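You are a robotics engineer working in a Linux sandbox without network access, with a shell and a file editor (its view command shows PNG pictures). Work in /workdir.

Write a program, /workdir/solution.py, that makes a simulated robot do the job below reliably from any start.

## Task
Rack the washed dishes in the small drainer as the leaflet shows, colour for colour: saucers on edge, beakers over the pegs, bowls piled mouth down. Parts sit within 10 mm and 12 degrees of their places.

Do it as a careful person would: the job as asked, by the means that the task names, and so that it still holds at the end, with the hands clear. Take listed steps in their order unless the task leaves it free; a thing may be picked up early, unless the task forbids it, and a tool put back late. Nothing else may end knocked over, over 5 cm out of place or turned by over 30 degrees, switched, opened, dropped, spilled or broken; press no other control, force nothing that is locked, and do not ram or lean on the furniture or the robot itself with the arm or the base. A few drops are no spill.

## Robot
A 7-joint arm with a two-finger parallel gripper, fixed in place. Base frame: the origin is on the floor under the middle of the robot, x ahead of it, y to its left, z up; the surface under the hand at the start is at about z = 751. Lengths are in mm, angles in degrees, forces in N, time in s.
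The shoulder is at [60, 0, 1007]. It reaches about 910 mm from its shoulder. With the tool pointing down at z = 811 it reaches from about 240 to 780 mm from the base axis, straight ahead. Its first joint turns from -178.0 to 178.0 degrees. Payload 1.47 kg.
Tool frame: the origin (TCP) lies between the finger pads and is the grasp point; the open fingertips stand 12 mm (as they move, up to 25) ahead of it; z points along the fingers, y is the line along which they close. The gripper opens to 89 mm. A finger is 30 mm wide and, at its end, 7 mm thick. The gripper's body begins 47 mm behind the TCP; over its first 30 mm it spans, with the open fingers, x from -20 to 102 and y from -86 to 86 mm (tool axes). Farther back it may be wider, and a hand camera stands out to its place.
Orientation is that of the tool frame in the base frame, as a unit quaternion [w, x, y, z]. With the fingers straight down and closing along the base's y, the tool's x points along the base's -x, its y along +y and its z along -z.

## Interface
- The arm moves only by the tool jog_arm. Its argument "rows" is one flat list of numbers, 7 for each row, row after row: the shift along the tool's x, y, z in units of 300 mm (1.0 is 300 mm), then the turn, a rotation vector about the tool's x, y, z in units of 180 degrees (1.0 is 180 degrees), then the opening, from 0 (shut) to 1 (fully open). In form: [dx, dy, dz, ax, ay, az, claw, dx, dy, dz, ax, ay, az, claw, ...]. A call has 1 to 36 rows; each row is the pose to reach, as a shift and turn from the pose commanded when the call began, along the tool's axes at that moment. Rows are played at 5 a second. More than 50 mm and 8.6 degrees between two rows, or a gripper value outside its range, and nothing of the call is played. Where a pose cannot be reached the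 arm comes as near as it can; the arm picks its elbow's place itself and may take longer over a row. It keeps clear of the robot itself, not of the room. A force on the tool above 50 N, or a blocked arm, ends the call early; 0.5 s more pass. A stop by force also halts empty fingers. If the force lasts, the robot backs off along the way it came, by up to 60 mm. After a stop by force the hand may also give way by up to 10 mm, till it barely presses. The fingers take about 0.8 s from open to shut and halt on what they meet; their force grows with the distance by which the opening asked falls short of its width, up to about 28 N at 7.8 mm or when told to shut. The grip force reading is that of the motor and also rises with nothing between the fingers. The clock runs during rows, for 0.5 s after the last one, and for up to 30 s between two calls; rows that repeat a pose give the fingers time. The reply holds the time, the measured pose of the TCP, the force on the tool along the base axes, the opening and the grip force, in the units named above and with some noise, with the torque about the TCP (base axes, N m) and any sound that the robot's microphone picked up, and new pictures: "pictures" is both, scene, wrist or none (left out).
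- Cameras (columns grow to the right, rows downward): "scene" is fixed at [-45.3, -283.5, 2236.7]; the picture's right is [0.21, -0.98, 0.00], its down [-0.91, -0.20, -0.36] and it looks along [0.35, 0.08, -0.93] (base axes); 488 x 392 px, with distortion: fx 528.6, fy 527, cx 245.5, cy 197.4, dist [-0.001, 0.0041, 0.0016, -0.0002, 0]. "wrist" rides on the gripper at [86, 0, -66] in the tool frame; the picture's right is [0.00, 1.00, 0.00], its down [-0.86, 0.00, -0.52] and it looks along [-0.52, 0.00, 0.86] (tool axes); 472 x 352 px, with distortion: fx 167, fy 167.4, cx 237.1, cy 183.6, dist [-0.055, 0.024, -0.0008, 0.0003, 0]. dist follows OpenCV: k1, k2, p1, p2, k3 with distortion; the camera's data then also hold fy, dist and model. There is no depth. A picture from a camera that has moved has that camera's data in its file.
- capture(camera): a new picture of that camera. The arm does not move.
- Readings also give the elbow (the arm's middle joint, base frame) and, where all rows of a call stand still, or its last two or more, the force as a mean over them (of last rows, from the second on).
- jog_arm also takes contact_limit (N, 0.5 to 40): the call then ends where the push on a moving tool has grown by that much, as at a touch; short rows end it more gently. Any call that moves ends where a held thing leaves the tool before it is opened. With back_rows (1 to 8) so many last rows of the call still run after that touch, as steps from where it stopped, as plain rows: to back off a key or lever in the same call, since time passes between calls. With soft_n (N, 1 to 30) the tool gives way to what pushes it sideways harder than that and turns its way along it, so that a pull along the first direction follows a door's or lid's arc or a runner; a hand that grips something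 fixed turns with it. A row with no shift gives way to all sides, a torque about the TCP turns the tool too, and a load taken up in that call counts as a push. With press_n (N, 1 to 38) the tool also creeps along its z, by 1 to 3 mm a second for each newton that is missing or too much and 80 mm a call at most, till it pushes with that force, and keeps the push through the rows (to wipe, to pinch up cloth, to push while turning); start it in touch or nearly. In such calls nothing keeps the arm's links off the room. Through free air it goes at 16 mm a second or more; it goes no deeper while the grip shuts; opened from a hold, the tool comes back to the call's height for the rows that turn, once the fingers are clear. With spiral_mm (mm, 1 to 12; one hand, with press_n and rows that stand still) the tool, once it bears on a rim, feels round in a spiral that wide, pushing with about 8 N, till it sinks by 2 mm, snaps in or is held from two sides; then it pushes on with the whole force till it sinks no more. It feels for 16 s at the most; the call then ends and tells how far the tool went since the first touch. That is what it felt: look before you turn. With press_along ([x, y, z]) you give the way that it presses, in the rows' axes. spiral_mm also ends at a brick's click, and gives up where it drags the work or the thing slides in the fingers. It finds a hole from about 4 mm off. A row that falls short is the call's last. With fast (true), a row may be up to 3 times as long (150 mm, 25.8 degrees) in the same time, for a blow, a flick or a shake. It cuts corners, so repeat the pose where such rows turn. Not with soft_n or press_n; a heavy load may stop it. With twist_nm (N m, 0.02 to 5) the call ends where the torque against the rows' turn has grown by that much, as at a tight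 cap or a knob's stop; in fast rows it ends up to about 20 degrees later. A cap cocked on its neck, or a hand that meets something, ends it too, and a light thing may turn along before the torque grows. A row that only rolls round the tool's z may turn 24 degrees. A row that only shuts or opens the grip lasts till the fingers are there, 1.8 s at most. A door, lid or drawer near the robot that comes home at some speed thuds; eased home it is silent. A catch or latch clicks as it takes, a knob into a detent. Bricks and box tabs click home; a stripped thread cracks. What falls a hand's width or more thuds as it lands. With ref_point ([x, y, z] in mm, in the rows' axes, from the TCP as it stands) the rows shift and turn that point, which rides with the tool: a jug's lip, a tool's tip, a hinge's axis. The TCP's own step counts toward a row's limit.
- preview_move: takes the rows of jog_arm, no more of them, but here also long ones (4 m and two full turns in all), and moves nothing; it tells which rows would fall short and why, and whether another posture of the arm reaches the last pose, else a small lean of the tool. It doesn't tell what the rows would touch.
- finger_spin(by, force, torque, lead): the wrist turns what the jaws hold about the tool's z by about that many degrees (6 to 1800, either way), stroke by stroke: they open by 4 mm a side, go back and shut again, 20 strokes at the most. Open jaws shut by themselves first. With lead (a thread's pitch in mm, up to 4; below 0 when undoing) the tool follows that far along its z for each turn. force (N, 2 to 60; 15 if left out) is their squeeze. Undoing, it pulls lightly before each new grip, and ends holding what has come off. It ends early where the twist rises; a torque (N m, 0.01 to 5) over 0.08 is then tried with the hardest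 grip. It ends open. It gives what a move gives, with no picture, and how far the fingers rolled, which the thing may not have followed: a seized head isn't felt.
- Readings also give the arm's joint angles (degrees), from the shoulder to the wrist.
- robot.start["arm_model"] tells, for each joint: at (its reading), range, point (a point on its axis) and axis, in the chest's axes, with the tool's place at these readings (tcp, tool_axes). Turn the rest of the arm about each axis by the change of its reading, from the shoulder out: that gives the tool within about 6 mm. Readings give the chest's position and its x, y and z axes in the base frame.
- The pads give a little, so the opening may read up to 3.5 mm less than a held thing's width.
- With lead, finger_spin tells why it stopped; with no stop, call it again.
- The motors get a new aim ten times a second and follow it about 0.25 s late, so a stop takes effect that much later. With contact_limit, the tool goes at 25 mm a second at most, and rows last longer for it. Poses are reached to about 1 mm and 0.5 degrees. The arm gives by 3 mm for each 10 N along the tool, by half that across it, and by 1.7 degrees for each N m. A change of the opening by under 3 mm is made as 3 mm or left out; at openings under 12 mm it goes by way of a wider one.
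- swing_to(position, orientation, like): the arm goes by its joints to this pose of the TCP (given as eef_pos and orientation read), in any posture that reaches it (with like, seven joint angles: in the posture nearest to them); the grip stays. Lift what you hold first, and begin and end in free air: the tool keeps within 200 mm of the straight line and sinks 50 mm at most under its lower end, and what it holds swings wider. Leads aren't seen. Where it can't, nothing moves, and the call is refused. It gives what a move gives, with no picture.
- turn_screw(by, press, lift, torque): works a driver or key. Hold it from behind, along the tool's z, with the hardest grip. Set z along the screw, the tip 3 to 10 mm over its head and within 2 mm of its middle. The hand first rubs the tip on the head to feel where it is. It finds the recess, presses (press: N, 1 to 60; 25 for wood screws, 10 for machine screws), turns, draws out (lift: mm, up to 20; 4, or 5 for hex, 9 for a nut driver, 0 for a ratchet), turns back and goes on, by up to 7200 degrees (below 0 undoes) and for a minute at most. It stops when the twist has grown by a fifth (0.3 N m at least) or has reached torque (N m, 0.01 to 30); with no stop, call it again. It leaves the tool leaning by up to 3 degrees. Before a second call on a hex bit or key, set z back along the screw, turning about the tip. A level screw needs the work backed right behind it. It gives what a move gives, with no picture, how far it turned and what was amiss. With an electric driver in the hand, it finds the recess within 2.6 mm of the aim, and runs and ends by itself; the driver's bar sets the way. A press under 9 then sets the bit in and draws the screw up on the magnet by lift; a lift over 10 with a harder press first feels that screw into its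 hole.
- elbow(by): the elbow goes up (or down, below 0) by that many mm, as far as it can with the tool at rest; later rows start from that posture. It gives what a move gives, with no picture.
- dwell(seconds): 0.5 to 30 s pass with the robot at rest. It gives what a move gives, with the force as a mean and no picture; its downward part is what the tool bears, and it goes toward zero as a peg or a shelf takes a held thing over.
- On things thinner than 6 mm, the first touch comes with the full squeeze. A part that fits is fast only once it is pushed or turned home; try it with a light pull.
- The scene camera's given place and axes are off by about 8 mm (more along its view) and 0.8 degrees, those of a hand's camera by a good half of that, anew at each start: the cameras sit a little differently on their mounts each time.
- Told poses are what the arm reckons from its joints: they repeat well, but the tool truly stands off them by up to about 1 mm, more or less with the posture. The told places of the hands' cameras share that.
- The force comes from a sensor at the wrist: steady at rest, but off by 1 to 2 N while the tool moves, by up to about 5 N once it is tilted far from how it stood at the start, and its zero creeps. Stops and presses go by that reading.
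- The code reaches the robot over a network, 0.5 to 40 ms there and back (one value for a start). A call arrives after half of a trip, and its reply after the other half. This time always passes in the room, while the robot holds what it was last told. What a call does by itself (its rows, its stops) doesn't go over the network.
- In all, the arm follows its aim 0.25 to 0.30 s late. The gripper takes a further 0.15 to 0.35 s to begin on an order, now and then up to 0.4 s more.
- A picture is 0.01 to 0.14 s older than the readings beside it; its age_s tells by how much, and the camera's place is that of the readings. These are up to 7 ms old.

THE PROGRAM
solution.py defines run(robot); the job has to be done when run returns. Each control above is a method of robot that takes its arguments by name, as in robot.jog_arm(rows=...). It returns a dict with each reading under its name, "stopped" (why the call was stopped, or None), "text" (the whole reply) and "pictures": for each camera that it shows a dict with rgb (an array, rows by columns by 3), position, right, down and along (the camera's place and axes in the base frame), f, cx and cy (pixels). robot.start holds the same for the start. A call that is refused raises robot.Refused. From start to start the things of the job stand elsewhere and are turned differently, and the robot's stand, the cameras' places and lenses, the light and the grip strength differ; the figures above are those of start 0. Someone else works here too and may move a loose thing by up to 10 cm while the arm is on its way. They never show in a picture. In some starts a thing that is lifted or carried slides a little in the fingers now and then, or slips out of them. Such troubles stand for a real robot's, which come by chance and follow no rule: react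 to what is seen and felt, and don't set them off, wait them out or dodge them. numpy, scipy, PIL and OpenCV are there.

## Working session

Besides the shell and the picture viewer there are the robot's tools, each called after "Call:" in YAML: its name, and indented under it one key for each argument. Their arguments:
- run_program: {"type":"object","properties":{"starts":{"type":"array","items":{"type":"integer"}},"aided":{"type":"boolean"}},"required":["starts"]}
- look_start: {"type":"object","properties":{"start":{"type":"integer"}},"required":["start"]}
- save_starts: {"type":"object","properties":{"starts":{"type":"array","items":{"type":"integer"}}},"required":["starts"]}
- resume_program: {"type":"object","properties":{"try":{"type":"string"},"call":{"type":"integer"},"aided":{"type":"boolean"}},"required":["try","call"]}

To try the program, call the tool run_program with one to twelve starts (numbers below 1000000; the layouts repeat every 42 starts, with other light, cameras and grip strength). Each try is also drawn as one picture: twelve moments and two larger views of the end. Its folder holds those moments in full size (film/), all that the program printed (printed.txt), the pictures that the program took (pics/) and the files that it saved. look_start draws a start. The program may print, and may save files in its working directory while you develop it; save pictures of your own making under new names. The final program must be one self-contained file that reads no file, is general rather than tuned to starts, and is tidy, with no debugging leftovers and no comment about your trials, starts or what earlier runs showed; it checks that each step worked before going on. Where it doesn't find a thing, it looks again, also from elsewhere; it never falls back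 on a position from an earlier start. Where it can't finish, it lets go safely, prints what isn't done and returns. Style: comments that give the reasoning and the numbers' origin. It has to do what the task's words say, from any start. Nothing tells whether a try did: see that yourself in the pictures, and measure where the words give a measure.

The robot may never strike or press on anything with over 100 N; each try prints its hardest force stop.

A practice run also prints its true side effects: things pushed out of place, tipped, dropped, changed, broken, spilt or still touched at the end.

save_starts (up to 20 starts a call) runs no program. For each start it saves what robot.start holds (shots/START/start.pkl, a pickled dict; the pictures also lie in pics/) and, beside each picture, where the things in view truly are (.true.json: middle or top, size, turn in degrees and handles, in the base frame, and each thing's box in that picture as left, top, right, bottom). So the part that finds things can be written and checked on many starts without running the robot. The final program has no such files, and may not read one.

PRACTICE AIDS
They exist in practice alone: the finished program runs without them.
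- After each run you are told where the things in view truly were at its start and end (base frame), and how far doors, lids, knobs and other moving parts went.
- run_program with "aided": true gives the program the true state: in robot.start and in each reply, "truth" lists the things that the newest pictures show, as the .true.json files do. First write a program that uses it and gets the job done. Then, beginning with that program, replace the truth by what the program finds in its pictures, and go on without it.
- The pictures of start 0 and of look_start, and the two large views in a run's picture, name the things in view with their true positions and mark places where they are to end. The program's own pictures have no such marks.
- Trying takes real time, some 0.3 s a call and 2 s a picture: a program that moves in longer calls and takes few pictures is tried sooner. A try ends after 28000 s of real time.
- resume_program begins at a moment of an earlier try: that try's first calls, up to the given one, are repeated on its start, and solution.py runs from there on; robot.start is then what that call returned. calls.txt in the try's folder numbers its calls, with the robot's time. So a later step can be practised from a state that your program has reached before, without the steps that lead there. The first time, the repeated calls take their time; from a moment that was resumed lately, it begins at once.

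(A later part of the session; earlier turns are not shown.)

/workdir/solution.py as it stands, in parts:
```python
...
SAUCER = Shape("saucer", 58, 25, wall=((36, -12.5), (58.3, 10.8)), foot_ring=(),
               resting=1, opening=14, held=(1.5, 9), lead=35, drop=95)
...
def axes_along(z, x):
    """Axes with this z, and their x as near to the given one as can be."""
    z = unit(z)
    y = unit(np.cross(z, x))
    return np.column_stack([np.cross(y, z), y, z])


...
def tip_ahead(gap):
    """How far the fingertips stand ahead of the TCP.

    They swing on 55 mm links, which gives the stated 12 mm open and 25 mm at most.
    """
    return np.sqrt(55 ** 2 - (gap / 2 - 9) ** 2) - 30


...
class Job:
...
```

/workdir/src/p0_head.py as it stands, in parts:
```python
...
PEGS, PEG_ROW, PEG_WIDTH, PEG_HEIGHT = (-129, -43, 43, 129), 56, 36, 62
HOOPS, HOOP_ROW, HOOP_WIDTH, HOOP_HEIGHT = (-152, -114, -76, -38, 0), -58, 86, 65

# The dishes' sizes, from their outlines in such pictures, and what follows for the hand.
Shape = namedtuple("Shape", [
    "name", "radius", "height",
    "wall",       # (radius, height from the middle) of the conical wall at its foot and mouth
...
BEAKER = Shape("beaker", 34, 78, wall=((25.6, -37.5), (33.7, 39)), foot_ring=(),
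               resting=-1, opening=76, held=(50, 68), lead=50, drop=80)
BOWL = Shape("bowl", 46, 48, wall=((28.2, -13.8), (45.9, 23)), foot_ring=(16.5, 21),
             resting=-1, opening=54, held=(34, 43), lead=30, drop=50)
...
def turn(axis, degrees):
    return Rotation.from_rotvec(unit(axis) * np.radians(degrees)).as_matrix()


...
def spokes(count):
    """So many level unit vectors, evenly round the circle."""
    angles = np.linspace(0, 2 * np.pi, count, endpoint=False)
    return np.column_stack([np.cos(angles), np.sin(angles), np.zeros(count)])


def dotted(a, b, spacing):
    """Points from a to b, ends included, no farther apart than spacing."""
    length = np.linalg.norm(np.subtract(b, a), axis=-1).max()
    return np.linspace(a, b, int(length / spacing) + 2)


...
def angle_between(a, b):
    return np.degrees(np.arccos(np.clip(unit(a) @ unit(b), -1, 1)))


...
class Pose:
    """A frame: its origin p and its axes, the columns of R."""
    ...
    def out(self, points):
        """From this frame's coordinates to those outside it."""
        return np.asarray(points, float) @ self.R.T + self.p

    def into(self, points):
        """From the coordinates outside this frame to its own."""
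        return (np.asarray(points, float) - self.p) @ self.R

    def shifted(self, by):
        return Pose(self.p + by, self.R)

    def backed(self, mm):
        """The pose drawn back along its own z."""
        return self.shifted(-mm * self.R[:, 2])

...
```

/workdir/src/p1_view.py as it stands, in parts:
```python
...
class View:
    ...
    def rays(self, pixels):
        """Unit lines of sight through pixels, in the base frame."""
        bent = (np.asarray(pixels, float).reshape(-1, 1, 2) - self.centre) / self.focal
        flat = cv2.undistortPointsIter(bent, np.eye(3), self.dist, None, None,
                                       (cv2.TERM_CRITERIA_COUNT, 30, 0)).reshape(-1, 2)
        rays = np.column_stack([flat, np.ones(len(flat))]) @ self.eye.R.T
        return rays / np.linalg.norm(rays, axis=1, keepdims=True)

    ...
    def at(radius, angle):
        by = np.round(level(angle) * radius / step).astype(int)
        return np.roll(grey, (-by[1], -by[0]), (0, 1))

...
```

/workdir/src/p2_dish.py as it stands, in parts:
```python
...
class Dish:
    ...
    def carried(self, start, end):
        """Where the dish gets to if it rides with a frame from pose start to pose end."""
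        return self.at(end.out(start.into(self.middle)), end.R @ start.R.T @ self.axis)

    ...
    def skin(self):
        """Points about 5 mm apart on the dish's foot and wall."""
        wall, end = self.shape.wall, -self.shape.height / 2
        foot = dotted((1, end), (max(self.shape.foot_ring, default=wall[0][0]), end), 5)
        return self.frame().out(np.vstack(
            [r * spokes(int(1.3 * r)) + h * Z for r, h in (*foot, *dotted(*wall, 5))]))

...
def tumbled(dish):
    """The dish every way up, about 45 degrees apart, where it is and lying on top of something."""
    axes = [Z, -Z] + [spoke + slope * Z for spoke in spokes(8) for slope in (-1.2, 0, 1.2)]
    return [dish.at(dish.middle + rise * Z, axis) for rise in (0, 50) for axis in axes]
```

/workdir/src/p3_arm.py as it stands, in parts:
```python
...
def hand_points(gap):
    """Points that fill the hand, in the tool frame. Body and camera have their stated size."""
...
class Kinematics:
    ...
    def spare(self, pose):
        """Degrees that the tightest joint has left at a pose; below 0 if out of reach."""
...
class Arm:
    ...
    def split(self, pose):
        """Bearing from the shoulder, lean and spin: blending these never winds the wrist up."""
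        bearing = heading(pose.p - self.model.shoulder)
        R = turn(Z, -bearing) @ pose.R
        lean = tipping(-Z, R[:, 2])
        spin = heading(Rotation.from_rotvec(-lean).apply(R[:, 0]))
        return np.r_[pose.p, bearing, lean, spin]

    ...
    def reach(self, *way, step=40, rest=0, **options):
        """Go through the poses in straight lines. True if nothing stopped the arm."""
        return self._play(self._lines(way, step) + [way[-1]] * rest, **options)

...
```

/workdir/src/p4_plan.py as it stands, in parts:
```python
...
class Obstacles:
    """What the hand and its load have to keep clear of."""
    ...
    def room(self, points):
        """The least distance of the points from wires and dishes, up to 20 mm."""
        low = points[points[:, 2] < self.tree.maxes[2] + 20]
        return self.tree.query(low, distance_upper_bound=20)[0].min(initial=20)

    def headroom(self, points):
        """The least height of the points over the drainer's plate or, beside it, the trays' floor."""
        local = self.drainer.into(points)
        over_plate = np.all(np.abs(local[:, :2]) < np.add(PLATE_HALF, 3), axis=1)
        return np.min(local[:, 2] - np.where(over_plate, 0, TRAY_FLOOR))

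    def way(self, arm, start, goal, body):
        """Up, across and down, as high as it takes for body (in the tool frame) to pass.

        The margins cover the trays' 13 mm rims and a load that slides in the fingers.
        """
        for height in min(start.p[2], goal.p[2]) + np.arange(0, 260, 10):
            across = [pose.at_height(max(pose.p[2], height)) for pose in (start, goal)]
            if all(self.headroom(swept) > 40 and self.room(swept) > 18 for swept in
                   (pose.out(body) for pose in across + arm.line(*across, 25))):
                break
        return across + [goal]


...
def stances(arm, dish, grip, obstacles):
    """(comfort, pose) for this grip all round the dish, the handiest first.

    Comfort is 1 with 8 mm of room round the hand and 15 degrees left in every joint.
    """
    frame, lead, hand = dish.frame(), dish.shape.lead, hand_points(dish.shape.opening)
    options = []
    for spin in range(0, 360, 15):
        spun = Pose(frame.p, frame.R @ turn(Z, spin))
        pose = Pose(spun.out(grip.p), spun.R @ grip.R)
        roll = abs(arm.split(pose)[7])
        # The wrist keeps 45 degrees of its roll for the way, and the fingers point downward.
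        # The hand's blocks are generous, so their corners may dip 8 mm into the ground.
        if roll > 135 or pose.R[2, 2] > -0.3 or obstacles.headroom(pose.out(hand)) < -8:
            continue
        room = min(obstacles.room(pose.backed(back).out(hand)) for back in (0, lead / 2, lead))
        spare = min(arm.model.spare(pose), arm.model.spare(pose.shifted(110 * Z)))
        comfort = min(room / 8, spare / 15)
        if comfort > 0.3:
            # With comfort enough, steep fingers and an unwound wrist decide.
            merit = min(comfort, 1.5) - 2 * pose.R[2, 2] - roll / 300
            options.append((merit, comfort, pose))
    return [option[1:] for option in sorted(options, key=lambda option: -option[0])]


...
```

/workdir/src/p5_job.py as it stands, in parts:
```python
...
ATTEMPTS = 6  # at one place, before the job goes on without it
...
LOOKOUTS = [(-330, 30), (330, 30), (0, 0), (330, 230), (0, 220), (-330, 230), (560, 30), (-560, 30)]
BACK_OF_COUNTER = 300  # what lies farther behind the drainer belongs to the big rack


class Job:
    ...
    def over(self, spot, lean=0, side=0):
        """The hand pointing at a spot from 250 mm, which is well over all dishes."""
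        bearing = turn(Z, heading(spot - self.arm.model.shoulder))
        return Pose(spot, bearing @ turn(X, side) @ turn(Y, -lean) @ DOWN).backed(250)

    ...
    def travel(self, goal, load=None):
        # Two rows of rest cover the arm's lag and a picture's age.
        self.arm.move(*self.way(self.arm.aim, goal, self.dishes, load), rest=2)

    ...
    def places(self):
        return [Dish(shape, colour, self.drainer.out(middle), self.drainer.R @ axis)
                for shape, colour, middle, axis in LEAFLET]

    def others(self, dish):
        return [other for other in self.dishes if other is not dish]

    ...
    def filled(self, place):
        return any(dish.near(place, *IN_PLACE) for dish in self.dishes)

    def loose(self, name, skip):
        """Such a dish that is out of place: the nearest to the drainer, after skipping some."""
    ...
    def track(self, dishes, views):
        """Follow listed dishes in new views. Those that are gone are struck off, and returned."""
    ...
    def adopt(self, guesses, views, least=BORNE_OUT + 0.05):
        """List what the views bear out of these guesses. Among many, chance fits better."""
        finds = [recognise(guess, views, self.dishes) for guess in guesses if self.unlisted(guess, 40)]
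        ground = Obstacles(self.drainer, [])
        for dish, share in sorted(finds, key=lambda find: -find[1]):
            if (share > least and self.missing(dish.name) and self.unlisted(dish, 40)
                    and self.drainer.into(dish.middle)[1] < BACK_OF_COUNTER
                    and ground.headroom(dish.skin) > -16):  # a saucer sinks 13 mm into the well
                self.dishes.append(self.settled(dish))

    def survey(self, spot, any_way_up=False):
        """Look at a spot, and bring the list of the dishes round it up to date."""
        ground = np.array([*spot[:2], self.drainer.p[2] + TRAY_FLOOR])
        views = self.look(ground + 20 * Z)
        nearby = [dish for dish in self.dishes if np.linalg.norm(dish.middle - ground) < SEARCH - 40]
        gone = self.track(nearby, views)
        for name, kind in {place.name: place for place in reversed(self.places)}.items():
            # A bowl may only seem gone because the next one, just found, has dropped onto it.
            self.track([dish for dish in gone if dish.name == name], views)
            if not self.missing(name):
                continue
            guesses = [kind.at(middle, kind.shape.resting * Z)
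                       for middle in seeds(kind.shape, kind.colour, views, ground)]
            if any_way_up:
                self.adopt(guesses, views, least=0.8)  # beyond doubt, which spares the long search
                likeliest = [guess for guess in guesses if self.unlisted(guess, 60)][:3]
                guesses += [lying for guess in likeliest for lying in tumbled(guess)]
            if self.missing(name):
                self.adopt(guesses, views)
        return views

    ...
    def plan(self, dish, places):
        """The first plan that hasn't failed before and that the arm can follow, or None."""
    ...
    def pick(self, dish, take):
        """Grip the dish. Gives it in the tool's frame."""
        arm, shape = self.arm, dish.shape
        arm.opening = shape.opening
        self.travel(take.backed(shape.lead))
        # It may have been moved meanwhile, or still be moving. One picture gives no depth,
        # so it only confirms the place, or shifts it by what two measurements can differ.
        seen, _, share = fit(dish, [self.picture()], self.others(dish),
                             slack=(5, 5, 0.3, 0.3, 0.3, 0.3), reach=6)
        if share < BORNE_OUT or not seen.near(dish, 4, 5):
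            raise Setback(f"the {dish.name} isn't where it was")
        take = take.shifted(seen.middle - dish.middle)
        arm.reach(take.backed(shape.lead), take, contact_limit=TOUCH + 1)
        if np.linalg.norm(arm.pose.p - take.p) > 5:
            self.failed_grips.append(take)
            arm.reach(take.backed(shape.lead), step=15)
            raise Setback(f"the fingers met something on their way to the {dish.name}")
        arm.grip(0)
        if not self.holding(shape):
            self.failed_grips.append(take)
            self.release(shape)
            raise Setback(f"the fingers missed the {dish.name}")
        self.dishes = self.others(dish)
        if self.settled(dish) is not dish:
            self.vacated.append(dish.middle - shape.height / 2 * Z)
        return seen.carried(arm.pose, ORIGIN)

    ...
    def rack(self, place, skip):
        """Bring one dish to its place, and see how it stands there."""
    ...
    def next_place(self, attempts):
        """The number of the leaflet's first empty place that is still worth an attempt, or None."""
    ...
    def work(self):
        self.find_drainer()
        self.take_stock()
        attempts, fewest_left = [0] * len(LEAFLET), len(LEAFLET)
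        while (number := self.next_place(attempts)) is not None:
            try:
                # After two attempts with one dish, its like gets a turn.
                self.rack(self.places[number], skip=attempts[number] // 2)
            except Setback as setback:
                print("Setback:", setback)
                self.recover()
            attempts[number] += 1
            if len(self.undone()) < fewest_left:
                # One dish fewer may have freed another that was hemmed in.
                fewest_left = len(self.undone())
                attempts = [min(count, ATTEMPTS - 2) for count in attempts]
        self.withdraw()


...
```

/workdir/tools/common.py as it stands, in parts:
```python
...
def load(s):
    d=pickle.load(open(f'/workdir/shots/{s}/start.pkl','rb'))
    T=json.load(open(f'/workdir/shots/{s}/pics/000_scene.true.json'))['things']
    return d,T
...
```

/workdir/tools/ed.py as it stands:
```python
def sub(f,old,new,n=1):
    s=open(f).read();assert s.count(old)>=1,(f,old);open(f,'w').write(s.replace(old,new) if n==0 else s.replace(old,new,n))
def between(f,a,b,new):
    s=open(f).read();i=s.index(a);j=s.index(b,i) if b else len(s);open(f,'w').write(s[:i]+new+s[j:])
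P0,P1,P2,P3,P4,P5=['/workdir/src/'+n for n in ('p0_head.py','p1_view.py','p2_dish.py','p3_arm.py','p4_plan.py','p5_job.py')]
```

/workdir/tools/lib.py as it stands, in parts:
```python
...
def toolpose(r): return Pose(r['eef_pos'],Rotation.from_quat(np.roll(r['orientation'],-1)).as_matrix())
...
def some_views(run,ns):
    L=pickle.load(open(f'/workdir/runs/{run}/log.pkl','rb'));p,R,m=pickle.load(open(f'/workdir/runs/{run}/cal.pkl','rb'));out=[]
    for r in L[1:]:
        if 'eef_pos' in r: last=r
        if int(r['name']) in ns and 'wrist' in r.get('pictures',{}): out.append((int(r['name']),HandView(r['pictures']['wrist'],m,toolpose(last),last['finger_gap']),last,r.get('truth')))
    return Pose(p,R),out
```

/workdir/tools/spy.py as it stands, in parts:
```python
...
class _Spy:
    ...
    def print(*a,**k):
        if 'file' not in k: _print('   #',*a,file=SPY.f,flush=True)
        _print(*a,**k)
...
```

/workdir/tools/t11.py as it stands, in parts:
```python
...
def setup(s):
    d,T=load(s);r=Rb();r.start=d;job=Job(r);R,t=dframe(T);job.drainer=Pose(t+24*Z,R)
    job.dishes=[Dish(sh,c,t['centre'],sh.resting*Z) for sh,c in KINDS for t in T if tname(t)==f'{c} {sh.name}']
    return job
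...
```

View /workdir/v/a1.png

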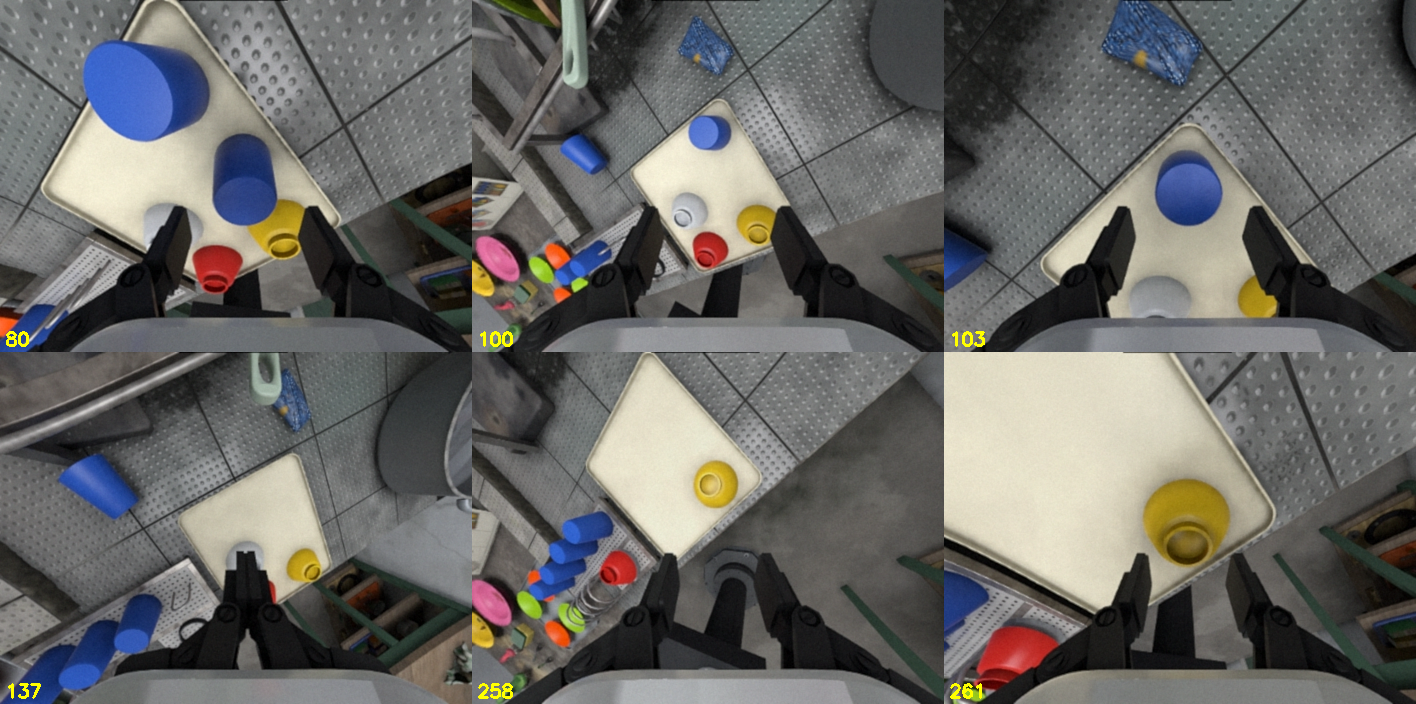

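```bash
cd /workdir/tools && cat > t12.py <<'EOF'
# how near the hand's model came to the pan handle and to the big rack, at the ends of calls
from lib import *
import sys
def handle():
    D,V=some_views('024_start50',(100,137));A=[];b=[]
    for (n,v,r,t),px in zip(V,((575-472,82),(266,400-352))):
        e=D.into(v.eye.p);d=v.rays([px])[0]@D.R;M=np.eye(3)-np.outer(d,d);A.append(M);b.append(M@e)
    return np.linalg.lstsq(np.vstack(A),np.concatenate(b),rcond=None)[:2]
tip,res=handle();print('tip',tip.round(),res)
line=dotted(tip,(427,413,114),4);T=cKDTree(line);H=hand_points(76)
for run in sorted(sum([glob.glob(f'/workdir/runs/{a}*') for a in sys.argv[1:]],[])):
    L=pickle.load(open(run+'/log.pkl','rb'));D=Pose(*pickle.load(open(run+'/cal.pkl','rb'))[:2]);best=(1e9,);back=(-1e9,)
    for r in L[1:]:
        if 'eef_pos' in r:
            P=D.into(toolpose(r).out(H));d=T.query(P)[0]
            best=min(best,(round(d.min()),r['name'],D.into(r['eef_pos']).round().tolist(),H[d.argmin()].round().tolist()))
            low=P[P[:,2]<240]
            if len(low): back=max(back,(round(low[:,1].max()),r['name'],D.into(r['eef_pos']).round().tolist()))
    print(os.path.basename(run),best,back)
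EOF
python t12.py 019 023
```

```text
tip [347. 253. 150.] [4.12516835]
019_start16 (13, '57', [337.0, 139.0, 44.0], [104.0, -53.0, -89.0]) (254, '35', [250.0, 136.0, 46.0])
019_start17 (3, '58', [335.0, 143.0, 46.0], [104.0, -54.0, -100.0]) (261, '59', [335.0, 143.0, 47.0])
019_start18 (7, '57', [343.0, 143.0, 96.0], [93.0, -51.0, -58.0]) (263, '37', [256.0, 145.0, 46.0])
019_start19 (10, '59', [335.0, 151.0, 46.0], [82.0, -54.0, -100.0]) (270, '36', [247.0, 151.0, 47.0])
019_start20 (15, '58', [345.0, 132.0, 46.0], [104.0, -54.0, -100.0]) (250, '59', [345.0, 132.0, 46.0])
019_start21 (12, '57', [345.0, 140.0, 43.0], [104.0, -53.0, -89.0]) (258, '35', [257.0, 140.0, 47.0])
019_start22 (6, '56', [336.0, 146.0, 96.0], [93.0, -51.0, -58.0]) (269, '118', [426.0, 151.0, 47.0])
019_start23 (22, '57', [355.0, 142.0, 46.0], [82.0, -55.0, -110.0]) (259, '104', [443.0, 143.0, 46.0])
019_start24 (25, '57', [352.0, 138.0, 45.0], [82.0, -55.0, -110.0]) (257, '35', [264.0, 142.0, 47.0])
019_start25 (10, '70', [353.0, 151.0, 45.0], [82.0, -55.0, -110.0]) (274, '47', [265.0, 156.0, 46.0])
019_start26 (18, '65', [360.0, 146.0, 46.0], [82.0, -55.0, -110.0]) (270, '40', [271.0, 152.0, 96.0])
019_start27 (8, '58', [350.0, 145.0, 46.0], [93.0, -54.0, -100.0]) (263, '59', [350.0, 145.0, 47.0])
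023_start42 (27, '59', [343.0, 142.0, 46.0], [82.0, -55.0, -110.0]) (397, '197', [-232.0, 188.0, 35.0])
023_start43 (4, '57', [348.0, 149.0, 44.0], [104.0, -53.0, -89.0]) (275, '35', [260.0, 156.0, 46.0])
023_start44 (6, '57', [336.0, 149.0, 96.0], [93.0, -41.0, -58.0]) (268, '37', [248.0, 149.0, 46.0])
023_start46 (3, '57', [342.0, 139.0, 96.0], [102.0, -51.0, -58.0]) (260, '34', [254.0, 141.0, 96.0])
023_start47 (12, '60', [356.0, 145.0, 45.0], [104.0, -53.0, -89.0]) (270, '33', [268.0, 152.0, 96.0])
023_start48 (2, '58', [336.0, 149.0, 47.0], [104.0, -54.0, -100.0]) (266, '58', [336.0, 149.0, 47.0])
023_start49 (4, '58', [348.0, 141.0, 95.0], [102.0, -51.0, -58.0]) (263, '35', [259.0, 148.0, 95.0])
023_start51 (5, '58', [334.0, 138.0, 46.0], [104.0, -43.0, -100.0]) (257, '58', [334.0, 138.0, 46.0])
023_start70 (10, '57', [344.0, 139.0, 46.0], [93.0, -54.0, -100.0]) (257, '57', [344.0, 139.0, 46.0])
023_start71 (12, '59', [344.0, 139.0, 46.0], [93.0, -54.0, -100.0]) (394, '215', [-229.0, 187.0, 35.0])
```

```bash
cd /workdir && for s in 023_start48 023_start46 023_start43 019_start17; do grep -E '^(5[4-9]|60) jog' runs/$s/trace.txt | cut -c1-150; echo; done; cd tools; cat t11.py; python - <<'EOF'
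from lib import *
for run in sorted(glob.glob('/workdir/runs/019*')+glob.glob('/workdir/runs/023*')):
    L=pickle.load(open(run+'/log.pkl','rb'));D=Pose(*pickle.load(open(run+'/cal.pkl','rb'))[:2]);o={}
    for r in L:
        for t in r.get('truth') or []:
            if t['name'] in ('mint green pan','green plate','blue scouring sponge','drainer leaflet'): o.setdefault((t['name'][:8],tuple(D.into(t['centre']).round().astype(int).tolist())),[]).append(r['name'])
    F=max((round(float(np.linalg.norm(r['contact_force'])),1),r['name']) for r in L[50:72] if 'contact_force' in r and D.into(r['eef_pos'])[0]>300)
    print(os.path.basename(run),F,{k:(v[0],v[-1]) for k,v in o.items()})
EOF
```

```text
55 jog_a 10 t 82.8 [705.5, 180.3, 880.5] F [-0.3, -0.1, 0.1] gap 76.5 0.0 J [32, 49, -29, 63, 23, 72, 4] 
57 jog_a 3 t 85.6 [706.2, 180.1, 830.9] F [-0.3, -0.1, 0.3] gap 76.5 0.1 J [32, 51, -28, 67, 23, 65, 4] 
58 jog_a 3 t 87.4 [706.2, 180.2, 831.1] F [-0.3, 0.2, 0.2] gap 58.0 27.8 J [32, 51, -28, 67, 23, 65, 4] 
59 jog_a 22 t 92.4 [401.4, 423.7, 930.8] F [-0.2, -0.2, -0.1] gap 58.0 27.7 J [61, 16, -11, 102, 3, 61, -26] 

54 jog_a 10 t 84.2 [524.3, -254.6, 1010.9] F [0.4, 0.3, 0.0] gap 75.9 0.1 J [-30, 1, -4, 112, 21, 56, -22] 
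57 jog_a 10 t 87.0 [607.1, -220.2, 873.1] F [0.1, 0.0, 0.0] gap 75.9 0.0 J [-19, 28, -2, 94, 1, 57, -7] 
59 jog_a 3 t 89.8 [607.5, -220.6, 823.6] F [-0.1, 0.1, 0.2] gap 75.9 0.1 J [-19, 32, -2, 97, 2, 50, -8] 
60 jog_a 3 t 91.5 [607.1, -221.1, 823.5] F [0.2, 0.0, 0.1] gap 57.6 27.8 J [-19, 32, -2, 97, 1, 50, -8] 

55 jog_a 10 t 84.2 [663.1, 359.6, 863.3] F [0.0, 0.0, 0.1] gap 76.0 0.1 J [42, 45, -17, 72, 15, 53, -6] 
57 jog_a 3 t 87.0 [671.4, 362.9, 813.7] F [-0.1, 0.0, 0.2] gap 76.0 0.1 J [40, 51, -15, 70, 15, 49, -7] 
58 jog_a 3 t 89.1 [670.9, 363.4, 813.9] F [-0.1, 0.1, 0.0] gap 57.6 24.0 J [41, 51, -15, 70, 15, 50, -7] 
59 jog_a 22 t 94.1 [288.2, 481.6, 914.7] F [0.2, -0.1, -0.2] gap 57.6 23.9 J [58, 10, 4, 115, 8, 47, -47] 

56 jog_a 10 t 83.1 [662.4, 245.6, 872.5] F [0.4, 0.3, 0.4] gap 76.5 0.1 J [40, 44, -27, 73, 20, 67, -3] 
58 jog_a 3 t 85.9 [663.3, 246.1, 822.9] F [0.4, 0.4, 0.5] gap 75.9 0.1 J [39, 47, -25, 76, 21, 61, -4] 
59 jog_a 3 t 88.2 [663.4, 246.0, 823.5] F [0.5, 0.4, 0.3] gap 57.9 27.9 J [39, 47, -25, 76, 21, 61, -4] 
60 jog_a 22 t 93.2 [314.5, 416.1, 922.4] F [0.0, 0.5, 0.1] gap 57.9 27.5 J [65, 6, -7, 117, 0, 56, -31] 

import sys,lib
from lib import *
class Rb:
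    Refused=Exception
    def preview_move(s,rows): return {'text':'ok'}
def setup(s):
    d,T=load(s);r=Rb();r.start=d;job=Job(r);R,t=dframe(T);job.drainer=Pose(t+24*Z,R)
    job.dishes=[Dish(sh,c,t['centre'],sh.resting*Z) for sh,c in KINDS for t in T if tname(t)==f'{c} {sh.name}']
    return job
if __name__=='__main__':
  for s,m,a in ((4,[230.5, 81.5, 10.9], [0.3, 0.95, 0.09]),(29,[368.2, 35.8, 10.2], [0.1, 0.99, 0.14]),(5,[250.6, 92.0, 9.7], [0.63, 0.77, 0.12]),(29,[438.2, 242.8, 6.9], [0.59, -0.8, 0.11]),(6,[281.7, 110.9, 18.7], [0.05, 0.03, 1.0])):
    job=setup(s);D=job.drainer;b=job.loose('blue beaker',0);job.vacated=[b.middle-39*Z];d=b.at(D.out(m),D.R@a);job.dishes=[o for o in job.others(b) if np.linalg.norm(o.middle-d.middle)>60]+[d]
    ob=Obstacles(D,job.others(d));st=job.stopovers(d)
    print(s,'takes',[len(stances(job.arm,d,g,ob)) for g in grips(BEAKER)],'puts',[sum(len(stances(job.arm,p,g,ob)) for p in job.places[:4]) for g in grips(BEAKER)],'stop',len(st),[sum(len(stances(job.arm,p,g,ob)) for p in st[:4]) for g in grips(BEAKER)])
019_start16 (0.5, '57') {('blue sco', (490, 268, -15)): ('22', '175'), ('green pl', (307, 475, 131)): ('27', '51'), ('mint gre', (427, 412, 113)): ('52', '106'), ('drainer ', (-360, 460, 101)): ('261', '278')}
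019_start17 (0.8, '58') {('blue sco', (489, 267, -15)): ('23', '177'), ('green pl', (307, 475, 131)): ('28', '36'), ('drainer ', (-353, 446, 101)): ('39', '278'), ('mint gre', (426, 413, 113)): ('74', '106')}
019_start18 (0.6, '70') {('blue sco', (490, 266, -14)): ('23', '188'), ('green pl', (309, 474, 132)): ('29', '37'), ('drainer ', (-351, 447, 102)): ('40', '275'), ('mint gre', (428, 412, 114)): ('88', '119')}
019_start19 (0.4, '60') {('blue sco', (489, 267, -14)): ('23', '177'), ('green pl', (308, 474, 132)): ('29', '53'), ('mint gre', (427, 413, 115)): ('54', '107'), ('drainer ', (-358, 465, 102)): ('263', '264')}
019_start20 (0.5, '53') {('blue sco', (490, 263, -14)): ('23', '192'), ('green pl', (309, 470, 132)): ('28', '112'), ('drainer ', (-351, 445, 102)): ('37', '280'), ('mint gre', (428, 409, 114)): ('53', '119')}
019_start21 (0.8, '55') {('blue sco', (488, 268, -15)): ('22', '178'), ('green pl', (306, 474, 131)): ('27', '35'), ('drainer ', (-354, 446, 101)): ('38', '264'), ('mint gre', (425, 413, 113)): ('97', '129')}
019_start22 (0.3, '71') {('blue sco', (489, 268, -14)): ('23', '187'), ('green pl', (306, 475, 132)): ('28', '65'), ('drainer ', (-352, 447, 102)): ('40', '274'), ('mint gre', (426, 413, 114)): ('53', '118')}
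019_start23 (0.9, '52') {('blue sco', (489, 267, -15)): ('22', '186'), ('green pl', (307, 475, 131)): ('27', '31'), ('drainer ', (-354, 446, 101)): ('38', '272'), ('mint gre', (427, 413, 113)): ('73', '186')}
019_start24 (0.3, '52') {('blue sco', (490, 266, -15)): ('22', '175'), ('green pl', (308, 474, 131)): ('27', '51'), ('drainer ', (-351, 448, 101)): ('38', '260'), ('mint gre', (428, 412, 114)): ('52', '129')}
019_start25 (1.9, '65') {('blue sco', (490, 268, -15)): ('23', '216'), ('green pl', (307, 475, 131)): ('34', '143'), ('mint gre', (426, 413, 113)): ('36', '117'), ('drainer ', (-352, 448, 101)): ('52', '305')}
019_start26 (0.7, '66') {('blue sco', (489, 268, -14)): ('23', '217'), ('green pl', (306, 475, 132)): ('35', '155'), ('mint gre', (425, 413, 115)): ('81', '167'), ('drainer ', (-358, 454, 102)): ('233', '305')}
019_start27 (2.6, '59') {('blue sco', (490, 266, -14)): ('22', '176'), ('green pl', (307, 474, 132)): ('27', '35'), ('drainer ', (-353, 448, 102)): ('39', '262'), ('mint gre', (427, 413, 114)): ('97', '130')}
023_start42 (0.6, '59') {('blue sco', (490, 267, -15)): ('23', '177'), ('green pl', (309, 474, 131)): ('29', '37'), ('drainer ', (-351, 448, 101)): ('40', '262'), ('mint gre', (428, 411, 114)): ('75', '107')}
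023_start43 (0.2, '57') {('blue sco', (489, 268, -14)): ('22', '173'), ('green pl', (307, 475, 132)): ('27', '35'), ('drainer ', (-353, 446, 102)): ('38', '260'), ('mint gre', (426, 413, 114)): ('73', '104')}
023_start44 (0.5, '54') {('blue sco', (490, 265, -15)): ('23', '195'), ('green pl', (309, 474, 131)): ('29', '37'), ('drainer ', (-351, 448, 101)): ('41', '280'), ('mint gre', (429, 410, 113)): ('95', '126')}
023_start46 (0.5, '54') {('drainer ', (-351, 447, 102)): ('0', '261'), ('blue sco', (490, 266, -14)): ('23', '175'), ('green pl', (309, 474, 132)): ('29', '37'), ('mint gre', (427, 411, 115)): ('75', '106')}
023_start47 (0.6, '60') {('blue sco', (489, 268, -15)): ('23', '196'), ('green pl', (306, 476, 131)): ('28', '36'), ('drainer ', (-353, 445, 101)): ('37', '285'), ('mint gre', (426, 413, 114)): ('75', '130')}
023_start48 (0.5, '52') {('blue sco', (490, 265, -15)): ('22', '176'), ('green pl', (309, 473, 131)): ('27', '51'), ('drainer ', (-350, 449, 101)): ('39', '262'), ('mint gre', (429, 410, 114)): ('52', '105')}
023_start49 (0.3, '60') {('blue sco', (490, 267, -15)): ('23', '176'), ('green pl', (307, 475, 131)): ('29', '54'), ('mint gre', (427, 413, 114)): ('55', '107'), ('drainer ', (-353, 466, 101)): ('261', '262')}
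023_start51 (0.9, '52') {('blue sco', (488, 271, -15)): ('0', '176'), ('green pl', (307, 480, 131)): ('27', '51'), ('mint gre', (426, 417, 114)): ('52', '106'), ('drainer ', (-355, 470, 101)): ('192', '265')}
023_start70 (1.2, '52') {('blue sco', (490, 266, -15)): ('22', '173'), ('green pl', (308, 473, 131)): ('27', '35'), ('mint gre', (428, 412, 114)): ('96', '104'), ('drainer ', (-356, 455, 101)): ('188', '259')}
023_start71 (0.6, '60') {('blue sco', (489, 267, -15)): ('23', '195'), ('green pl', (307, 474, 131)): ('29', '37'), ('drainer ', (-353, 447, 101)): ('40', '280'), ('mint gre', (427, 413, 113)): ('75', '106')}
```

```bash
cd /workdir && rm -rf v/src_023 && cp -r src v/src_023 && cd tools && python - <<'EOF'
from ed import *
sub(P0,'''HOOPS, HOOP_ROW, HOOP_WIDTH, HOOP_HEIGHT = (-152, -114, -76, -38, 0), -58, 86, 65
''','''HOOPS, HOOP_ROW, HOOP_WIDTH, HOOP_HEIGHT = (-152, -114, -76, -38, 0), -58, 86, 65
# The big rack behind it, triangulated likewise: its front, the top of its load, and how far
# that load may stick out (a pan's handle does by 60).
RACK_FRONT, RACK_TOP, RACK_OVERHANG = 300, 250, 65
''')
sub(P4,'''    def way(self, arm, start, goal, body):
''','''    def before_rack(self, points):
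        """How far the points stay in front of the big rack, unless they are above it."""
        local = self.drainer.into(points)
        return RACK_FRONT - local[local[:, 2] < RACK_TOP, 1].max(initial=0)

    def way(self, arm, start, goal, body):
''')
sub(P4,'''            if all(self.headroom(swept) > 40 and self.room(swept) > 18 for swept in
                   (pose.out(body) for pose in across + arm.line(*across, 25))):
''','''            if all(self.headroom(swept) > 40 and self.room(swept) > 18
                   and self.before_rack(swept) > RACK_OVERHANG
                   for swept in (pose.out(body) for pose in across + arm.line(*across, 25))):
''')
sub(P4,'''    Comfort is 1 with 8 mm of room round the hand and 15 degrees left in every joint.
''','''    Comfort is 1 with 8 mm of room round the hand, 15 degrees left in every
    joint, and the hand clear of whatever sticks out of the big rack.
''')
sub(P4,'''        comfort = min(room / 8, spare / 15)
''','''        comfort = min(room / 8, spare / 15, obstacles.before_rack(pose.out(hand)) / RACK_OVERHANG)
''')
sub(P5,'''BACK_OF_COUNTER = 300  # what lies farther behind the drainer belongs to the big rack
''','')
sub(P5,'''                    and self.drainer.into(dish.middle)[1] < BACK_OF_COUNTER
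''','''                    and self.drainer.into(dish.middle)[1] < RACK_FRONT  # not the big rack's own
''')
sub(P5,'''        self.travel(take.backed(shape.lead))
        # It may''','''        try:
            self.travel(take.backed(shape.lead))
        except Setback:
            self.failed_grips.append(take)
            arm.reach(arm.aim.shifted(shape.drop * Z))  # off whatever the hand has met
            raise
        # It may''')
sub(P2,'''    return [dish.at(dish.middle + rise * Z, axis) for rise in (0, 50) for axis in axes]
''','''    return [dish.at(dish.middle + rise * Z, axis) for rise in (0, 50) for axis in axes]


def askew(dish):
    """The dish tipped to every side where it stands, by about what a hoop or peg allows."""
    base = [*dish.middle[:2], dish.skin[:, 2].min()]
    return [dish.carried(Pose(base, np.eye(3)), Pose(base, turn(spoke, 25))) for spoke in spokes(12)]
''')
sub(P5,'''            self.track([dish for dish in gone if dish.name == name], views)
''','''            lost = [dish for dish in gone if dish.name == name]
            self.track(lost, views)
''')
sub(P5,'''                guesses += [lying for guess in likeliest for lying in tumbled(guess)]
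''','''                guesses += [lying for guess in likeliest for lying in tumbled(guess)]
                guesses += [leaning for dish in lost for leaning in askew(dish)]
''')
sub(P5,'''                attempts = [min(count, ATTEMPTS - 2) for count in attempts]
''','''                attempts = [0 if self.filled(place) else min(count, ATTEMPTS - 2)
                            for place, count in zip(self.places, attempts)]
''')
EOF
cat > t13.py <<'EOF'
# plan the whole job offline on the saved layouts; print each plan's comfort, roll and lean
from t11 import *
for s in map(int,sys.argv[1:]):
    job=setup(s);D=job.drainer;arm=job.arm;o=[]
    if len(job.dishes)<11: print(s,'only',len(job.dishes));
    for k in range(11):
        n=job.next_place([0]*11)
        if n is None: break
        place=job.places[n]
        try: d=job.loose(place.name,0)
        except Setback: job.dishes.append(place);o.append('-');continue
        arm.aim=job.over(d.middle,15)
        pl=job.plan(d,[p for p in job.places if p.shape is BEAKER and not job.filled(p)] if d.shape is BEAKER else [place])
        if pl is None: o.append('NONE');job.dishes=job.others(d)+[place];continue
        take,put,place=pl;ob=Obstacles(D,job.others(d));H=hand_points(d.shape.opening)
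        o.append(f"{ob.room(take.out(H)):.0f}|{min(arm.model.spare(take),arm.model.spare(take.shifted(110*Z))):.0f}|{ob.before_rack(take.out(H)):.0f}|r{arm.split(take)[7]:.0f}|l{angle_between(take.R[:,2],-Z):.0f}" if d.shape is not BOWL else 'b')
        job.dishes=job.others(d)+[place]
    print(s,' '.join(o),flush=True)
EOF
(python t13.py $(seq 0 14) > ../v/p1.txt &  python t13.py $(seq 15 29) > ../v/p2.txt; wait); cat ../v/p1.txt ../v/p2.txt
```

```text
0 20|66|79|r-43|l0 20|47|80|r-36|l0 20|48|150|r6|l0 20|38|84|r-31|l10 b b b 6|52|151|r13|l44 16|72|110|r-81|l44 20|52|300|r1|l44 20|77|151|r-1|l44
1 20|27|67|r-67|l0 20|28|72|r-46|l10 20|33|139|r-5|l0 20|25|79|r-40|l20 b b b 7|31|162|r16|l44 20|34|300|r55|l44 20|31|300|r76|l44 20|32|226|r53|l44
2 20|71|72|r-62|l0 20|56|71|r-54|l0 20|61|134|r3|l0 20|32|89|r-123|l0 b b b 6|63|159|r11|l44 20|25|300|r30|l44 20|64|300|r3|l44 20|62|160|r-0|l44
3 20|59|72|r-60|l0 20|68|71|r-51|l0 20|60|138|r-6|l0 20|42|93|r-133|l0 b b b 7|68|154|r-4|l44 20|48|300|r13|l44 20|66|300|r6|l44 20|44|184|r3|l44
4 20|72|84|r-61|l0 20|65|88|r-53|l0 20|70|153|r5|l0 20|46|91|r-46|l0 b b b 6|65|158|r10|l44 20|28|300|r28|l44 20|55|300|r2|l44 20|57|157|r-1|l44
5 20|26|74|r-51|l0 20|22|82|r-44|l10 20|21|154|r-4|l0 20|25|86|r-24|l20 b b b 7|59|151|r16|l44 20|35|300|r39|l44 20|30|300|r42|l44 20|38|150|r5|l44
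6 20|45|71|r-68|l0 20|32|71|r-61|l0 20|53|131|r-5|l0 20|26|72|r-54|l10 b b b 7|31|147|r2|l44 20|44|300|r23|l44 20|26|300|r-1|l44 20|35|206|r24|l44
7 20|44|77|r-59|l0 20|22|83|r-53|l0 20|42|149|r3|l0 20|17|85|r-32|l10 b b b 6|71|167|r21|l44 16|41|300|r28|l44 20|26|300|r1|l44 20|50|167|r11|l44
8 20|32|89|r-65|l0 20|30|88|r-43|l10 20|29|152|r-3|l0 20|25|93|r-37|l20 b b b 6|41|163|r21|l44 13|23|300|r28|l44 20|33|300|r65|l44 20|25|192|r26|l44
9 20|66|82|r-77|l0 20|59|82|r-69|l0 20|74|139|r3|l0 20|45|81|r-62|l0 b b b 7|9|156|r5|l44 20|27|300|r75|l44 20|8|286|r131|l44 20|33|208|r76|l44
10 20|29|70|r-69|l0 20|28|74|r-47|l10 20|34|140|r-7|l0 20|25|78|r-41|l20 b b b 6|61|160|r14|l44 20|45|300|r37|l44 20|47|300|r-5|l44 20|44|191|r20|l44
11 20|65|88|r-63|l0 20|74|84|r-54|l0 20|69|141|r5|l0 20|58|80|r-47|l0 b b b 7|75|173|r10|l44 18|49|300|r13|l44 20|64|300|r4|l44 20|39|174|r1|l44
12 20|45|71|r-50|l0 20|19|71|r-43|l0 20|36|137|r-2|l0 20|35|75|r-38|l20 b b b 6|74|156|r16|l44 20|31|300|r39|l44 20|44|300|r-5|l44 20|49|157|r5|l44
13 20|65|72|r-44|l0 20|47|72|r-38|l0 20|51|138|r4|l0 20|39|74|r-32|l10 b b b 6|58|157|r14|l44 16|60|118|r-80|l44 20|57|300|r5|l44 20|69|157|r2|l44
14 20|65|71|r-48|l0 20|47|75|r-41|l0 20|50|149|r1|l0 20|38|79|r-36|l10 b b b 7|58|135|r8|l44 20|21|300|r27|l44 20|58|300|r-3|l44 20|68|132|r-5|l44
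15 20|32|75|r-72|l0 20|34|76|r-50|l10 20|42|137|r6|l0 20|32|82|r-43|l20 b b b 6|26|165|r13|l44 20|29|300|r52|l44 20|29|300|r75|l44 20|28|226|r51|l44
16 20|32|86|r-66|l0 20|29|83|r-59|l10 20|40|139|r-3|l0 20|35|78|r-38|l20 b b b 6|45|179|r21|l44 20|28|300|r29|l44 20|27|300|r51|l44 20|28|210|r28|l44
17 20|59|84|r-59|l0 20|42|79|r-52|l0 20|53|135|r5|l0 20|34|76|r-46|l10 b b b 7|39|144|r6|l44 20|29|300|r43|l44 20|33|300|r65|l44 20|24|165|r12|l44
18 20|43|79|r-50|l0 20|16|82|r-43|l0 20|33|150|r-2|l0 20|32|87|r-38|l20 b b b 7|57|152|r15|l44 20|30|300|r38|l44 20|24|300|r40|l44 20|35|150|r4|l44
19 20|66|73|r-58|l0 20|49|73|r-51|l0 20|52|136|r6|l0 20|14|68|r-31|l0 b b b 6|56|159|r15|l44 15|63|121|r-79|l44 20|55|300|r5|l44 20|72|159|r2|l44
20 20|47|91|r-57|l0 20|27|91|r-50|l0 20|43|151|r6|l0 20|23|83|r-29|l10 b b b 6|53|158|r26|l44 20|34|300|r33|l44 20|33|300|r54|l44 20|32|156|r16|l44
21 20|30|83|r-77|l0 20|30|81|r-55|l10 20|42|137|r0|l0 20|41|78|r26|l20 b b b 6|23|161|r10|l44 20|64|300|r33|l44 20|36|300|r8|l44 20|28|222|r32|l44
22 20|65|81|r-62|l0 20|52|77|r-54|l0 20|62|133|r3|l0 20|28|73|r-48|l0 b b b 7|30|145|r2|l44 20|30|300|r54|l44 20|31|300|r77|l44 20|25|218|r39|l44
23 20|60|84|r-64|l0 20|47|83|r-56|l0 20|59|143|r1|l0 20|21|81|r-50|l0 b b b 7|59|171|r15|l44 17|34|300|r21|l44 20|23|300|r26|l44 20|26|171|r6|l44
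24 20|55|83|r-67|l0 20|43|86|r-60|l0 20|60|152|r-3|l0 20|20|91|r-53|l0 b b b 7|57|165|r14|l44 14|34|300|r20|l44 20|22|300|r26|l44 20|42|195|r20|l44
25 20|46|67|r-53|l0 20|25|71|r-47|l0 20|42|144|r-6|l0 20|21|68|r-26|l10 b b b 6|76|149|r10|l44 20|35|300|r32|l44 20|32|300|r4|l44 20|40|149|r-1|l44
26 20|56|70|r-57|l0 20|42|75|r-50|l0 20|56|139|r7|l0 20|37|79|r-43|l10 b b b 7|40|180|r21|l44 20|26|300|r42|l44 20|29|300|r64|l44 20|25|212|r26|l44
27 20|55|79|r-64|l0 20|44|79|r-56|l0 20|62|139|r0|l0 20|24|79|r-50|l0 b b b 7|35|152|r4|l44 20|49|300|r25|l44 20|31|300|r1|l44 20|36|211|r26|l44
28 20|41|80|r-61|l0 20|21|81|r-54|l0 20|45|143|r2|l0 20|20|75|r-33|l10 b b b 6|47|180|r23|l44 20|28|300|r30|l44 20|28|300|r51|l44 20|26|181|r13|l44
29 20|73|83|r-50|l0 20|58|85|r-43|l0 20|63|159|r-1|l0 20|35|89|r-37|l0 b b b 7|65|144|r5|l44 20|28|300|r23|l44 20|67|300|r-5|l44 20|58|144|r-7|l44
```

```bash
cd /workdir && cat tools/drop2.py && cat > tools/knock.py <<'EOF'

# ---- development only: push the newest racked saucer forward once, to test the recovery
_put=Job.put
def _knocking(self,load,place,pose):
    _put(self,load,place,pose)
    if load.shape is not SAUCER: return
    self.ns=getattr(self,'ns',0)+1
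    if self.ns==1+int(round(self.drainer.p[2]))%3:
        D,arm=self.drainer,self.arm;x=D.into(place.middle)[0];R=D.R@axes_along(-Z,Y);arm.opening=0
        a=Pose(D.out([x-6,-58,92+tip_ahead(0)]),R)
        arm.reach(a.shifted(50*Z),a,step=15);arm.reach(a.shifted(D.R@X*32),step=6);arm.reach(arm.aim.shifted(50*Z),step=15)
        print('Setback: TEST KNOCK',self.ns)
Job.put=_knocking
EOF
cat src/p*.py tools/knock.py tools/spy.py > solution.py && python -B -c "import solution"
```

```text
# ---- development only: lay beakers down awkwardly, to test the recovery
_put=Job.put
def _laying(self,load,place,pose):
    if not hasattr(self,'rng'): self.rng=np.random.default_rng(int(abs(self.drainer.p).sum()*10))
    arm=self.arm
    if load.shape is BEAKER and load.carried(ORIGIN,arm.pose).axis[2]<-.99 and len(self.vacated) in (1,3):
        here=load.carried(ORIGIN,arm.pose).middle;arm.move(arm.aim.shifted(130*Z))
        for _ in range(20):
            R=turn(level(self.rng.uniform(0,360)),self.rng.uniform(50,65))@arm.aim.R
            goal=Pose(here+self.drainer.R@[-20,-20,95]-R@load.middle,R)
            if arm.model.spare(goal)>10 and arm.could_reach(goal) and goal.out(hand_points(76))[:,2].min()>here[2]+50: break
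        arm.move(goal);arm.grip(80)
        raise Setback(f'TEST DROP')
    return _put(self,load,place,pose)
Job.put=_laying
_next=Job.next_place
Job.next_place=lambda s,a:(lambda n:n if n is not None and n<7 else None)(_next(s,a))
```

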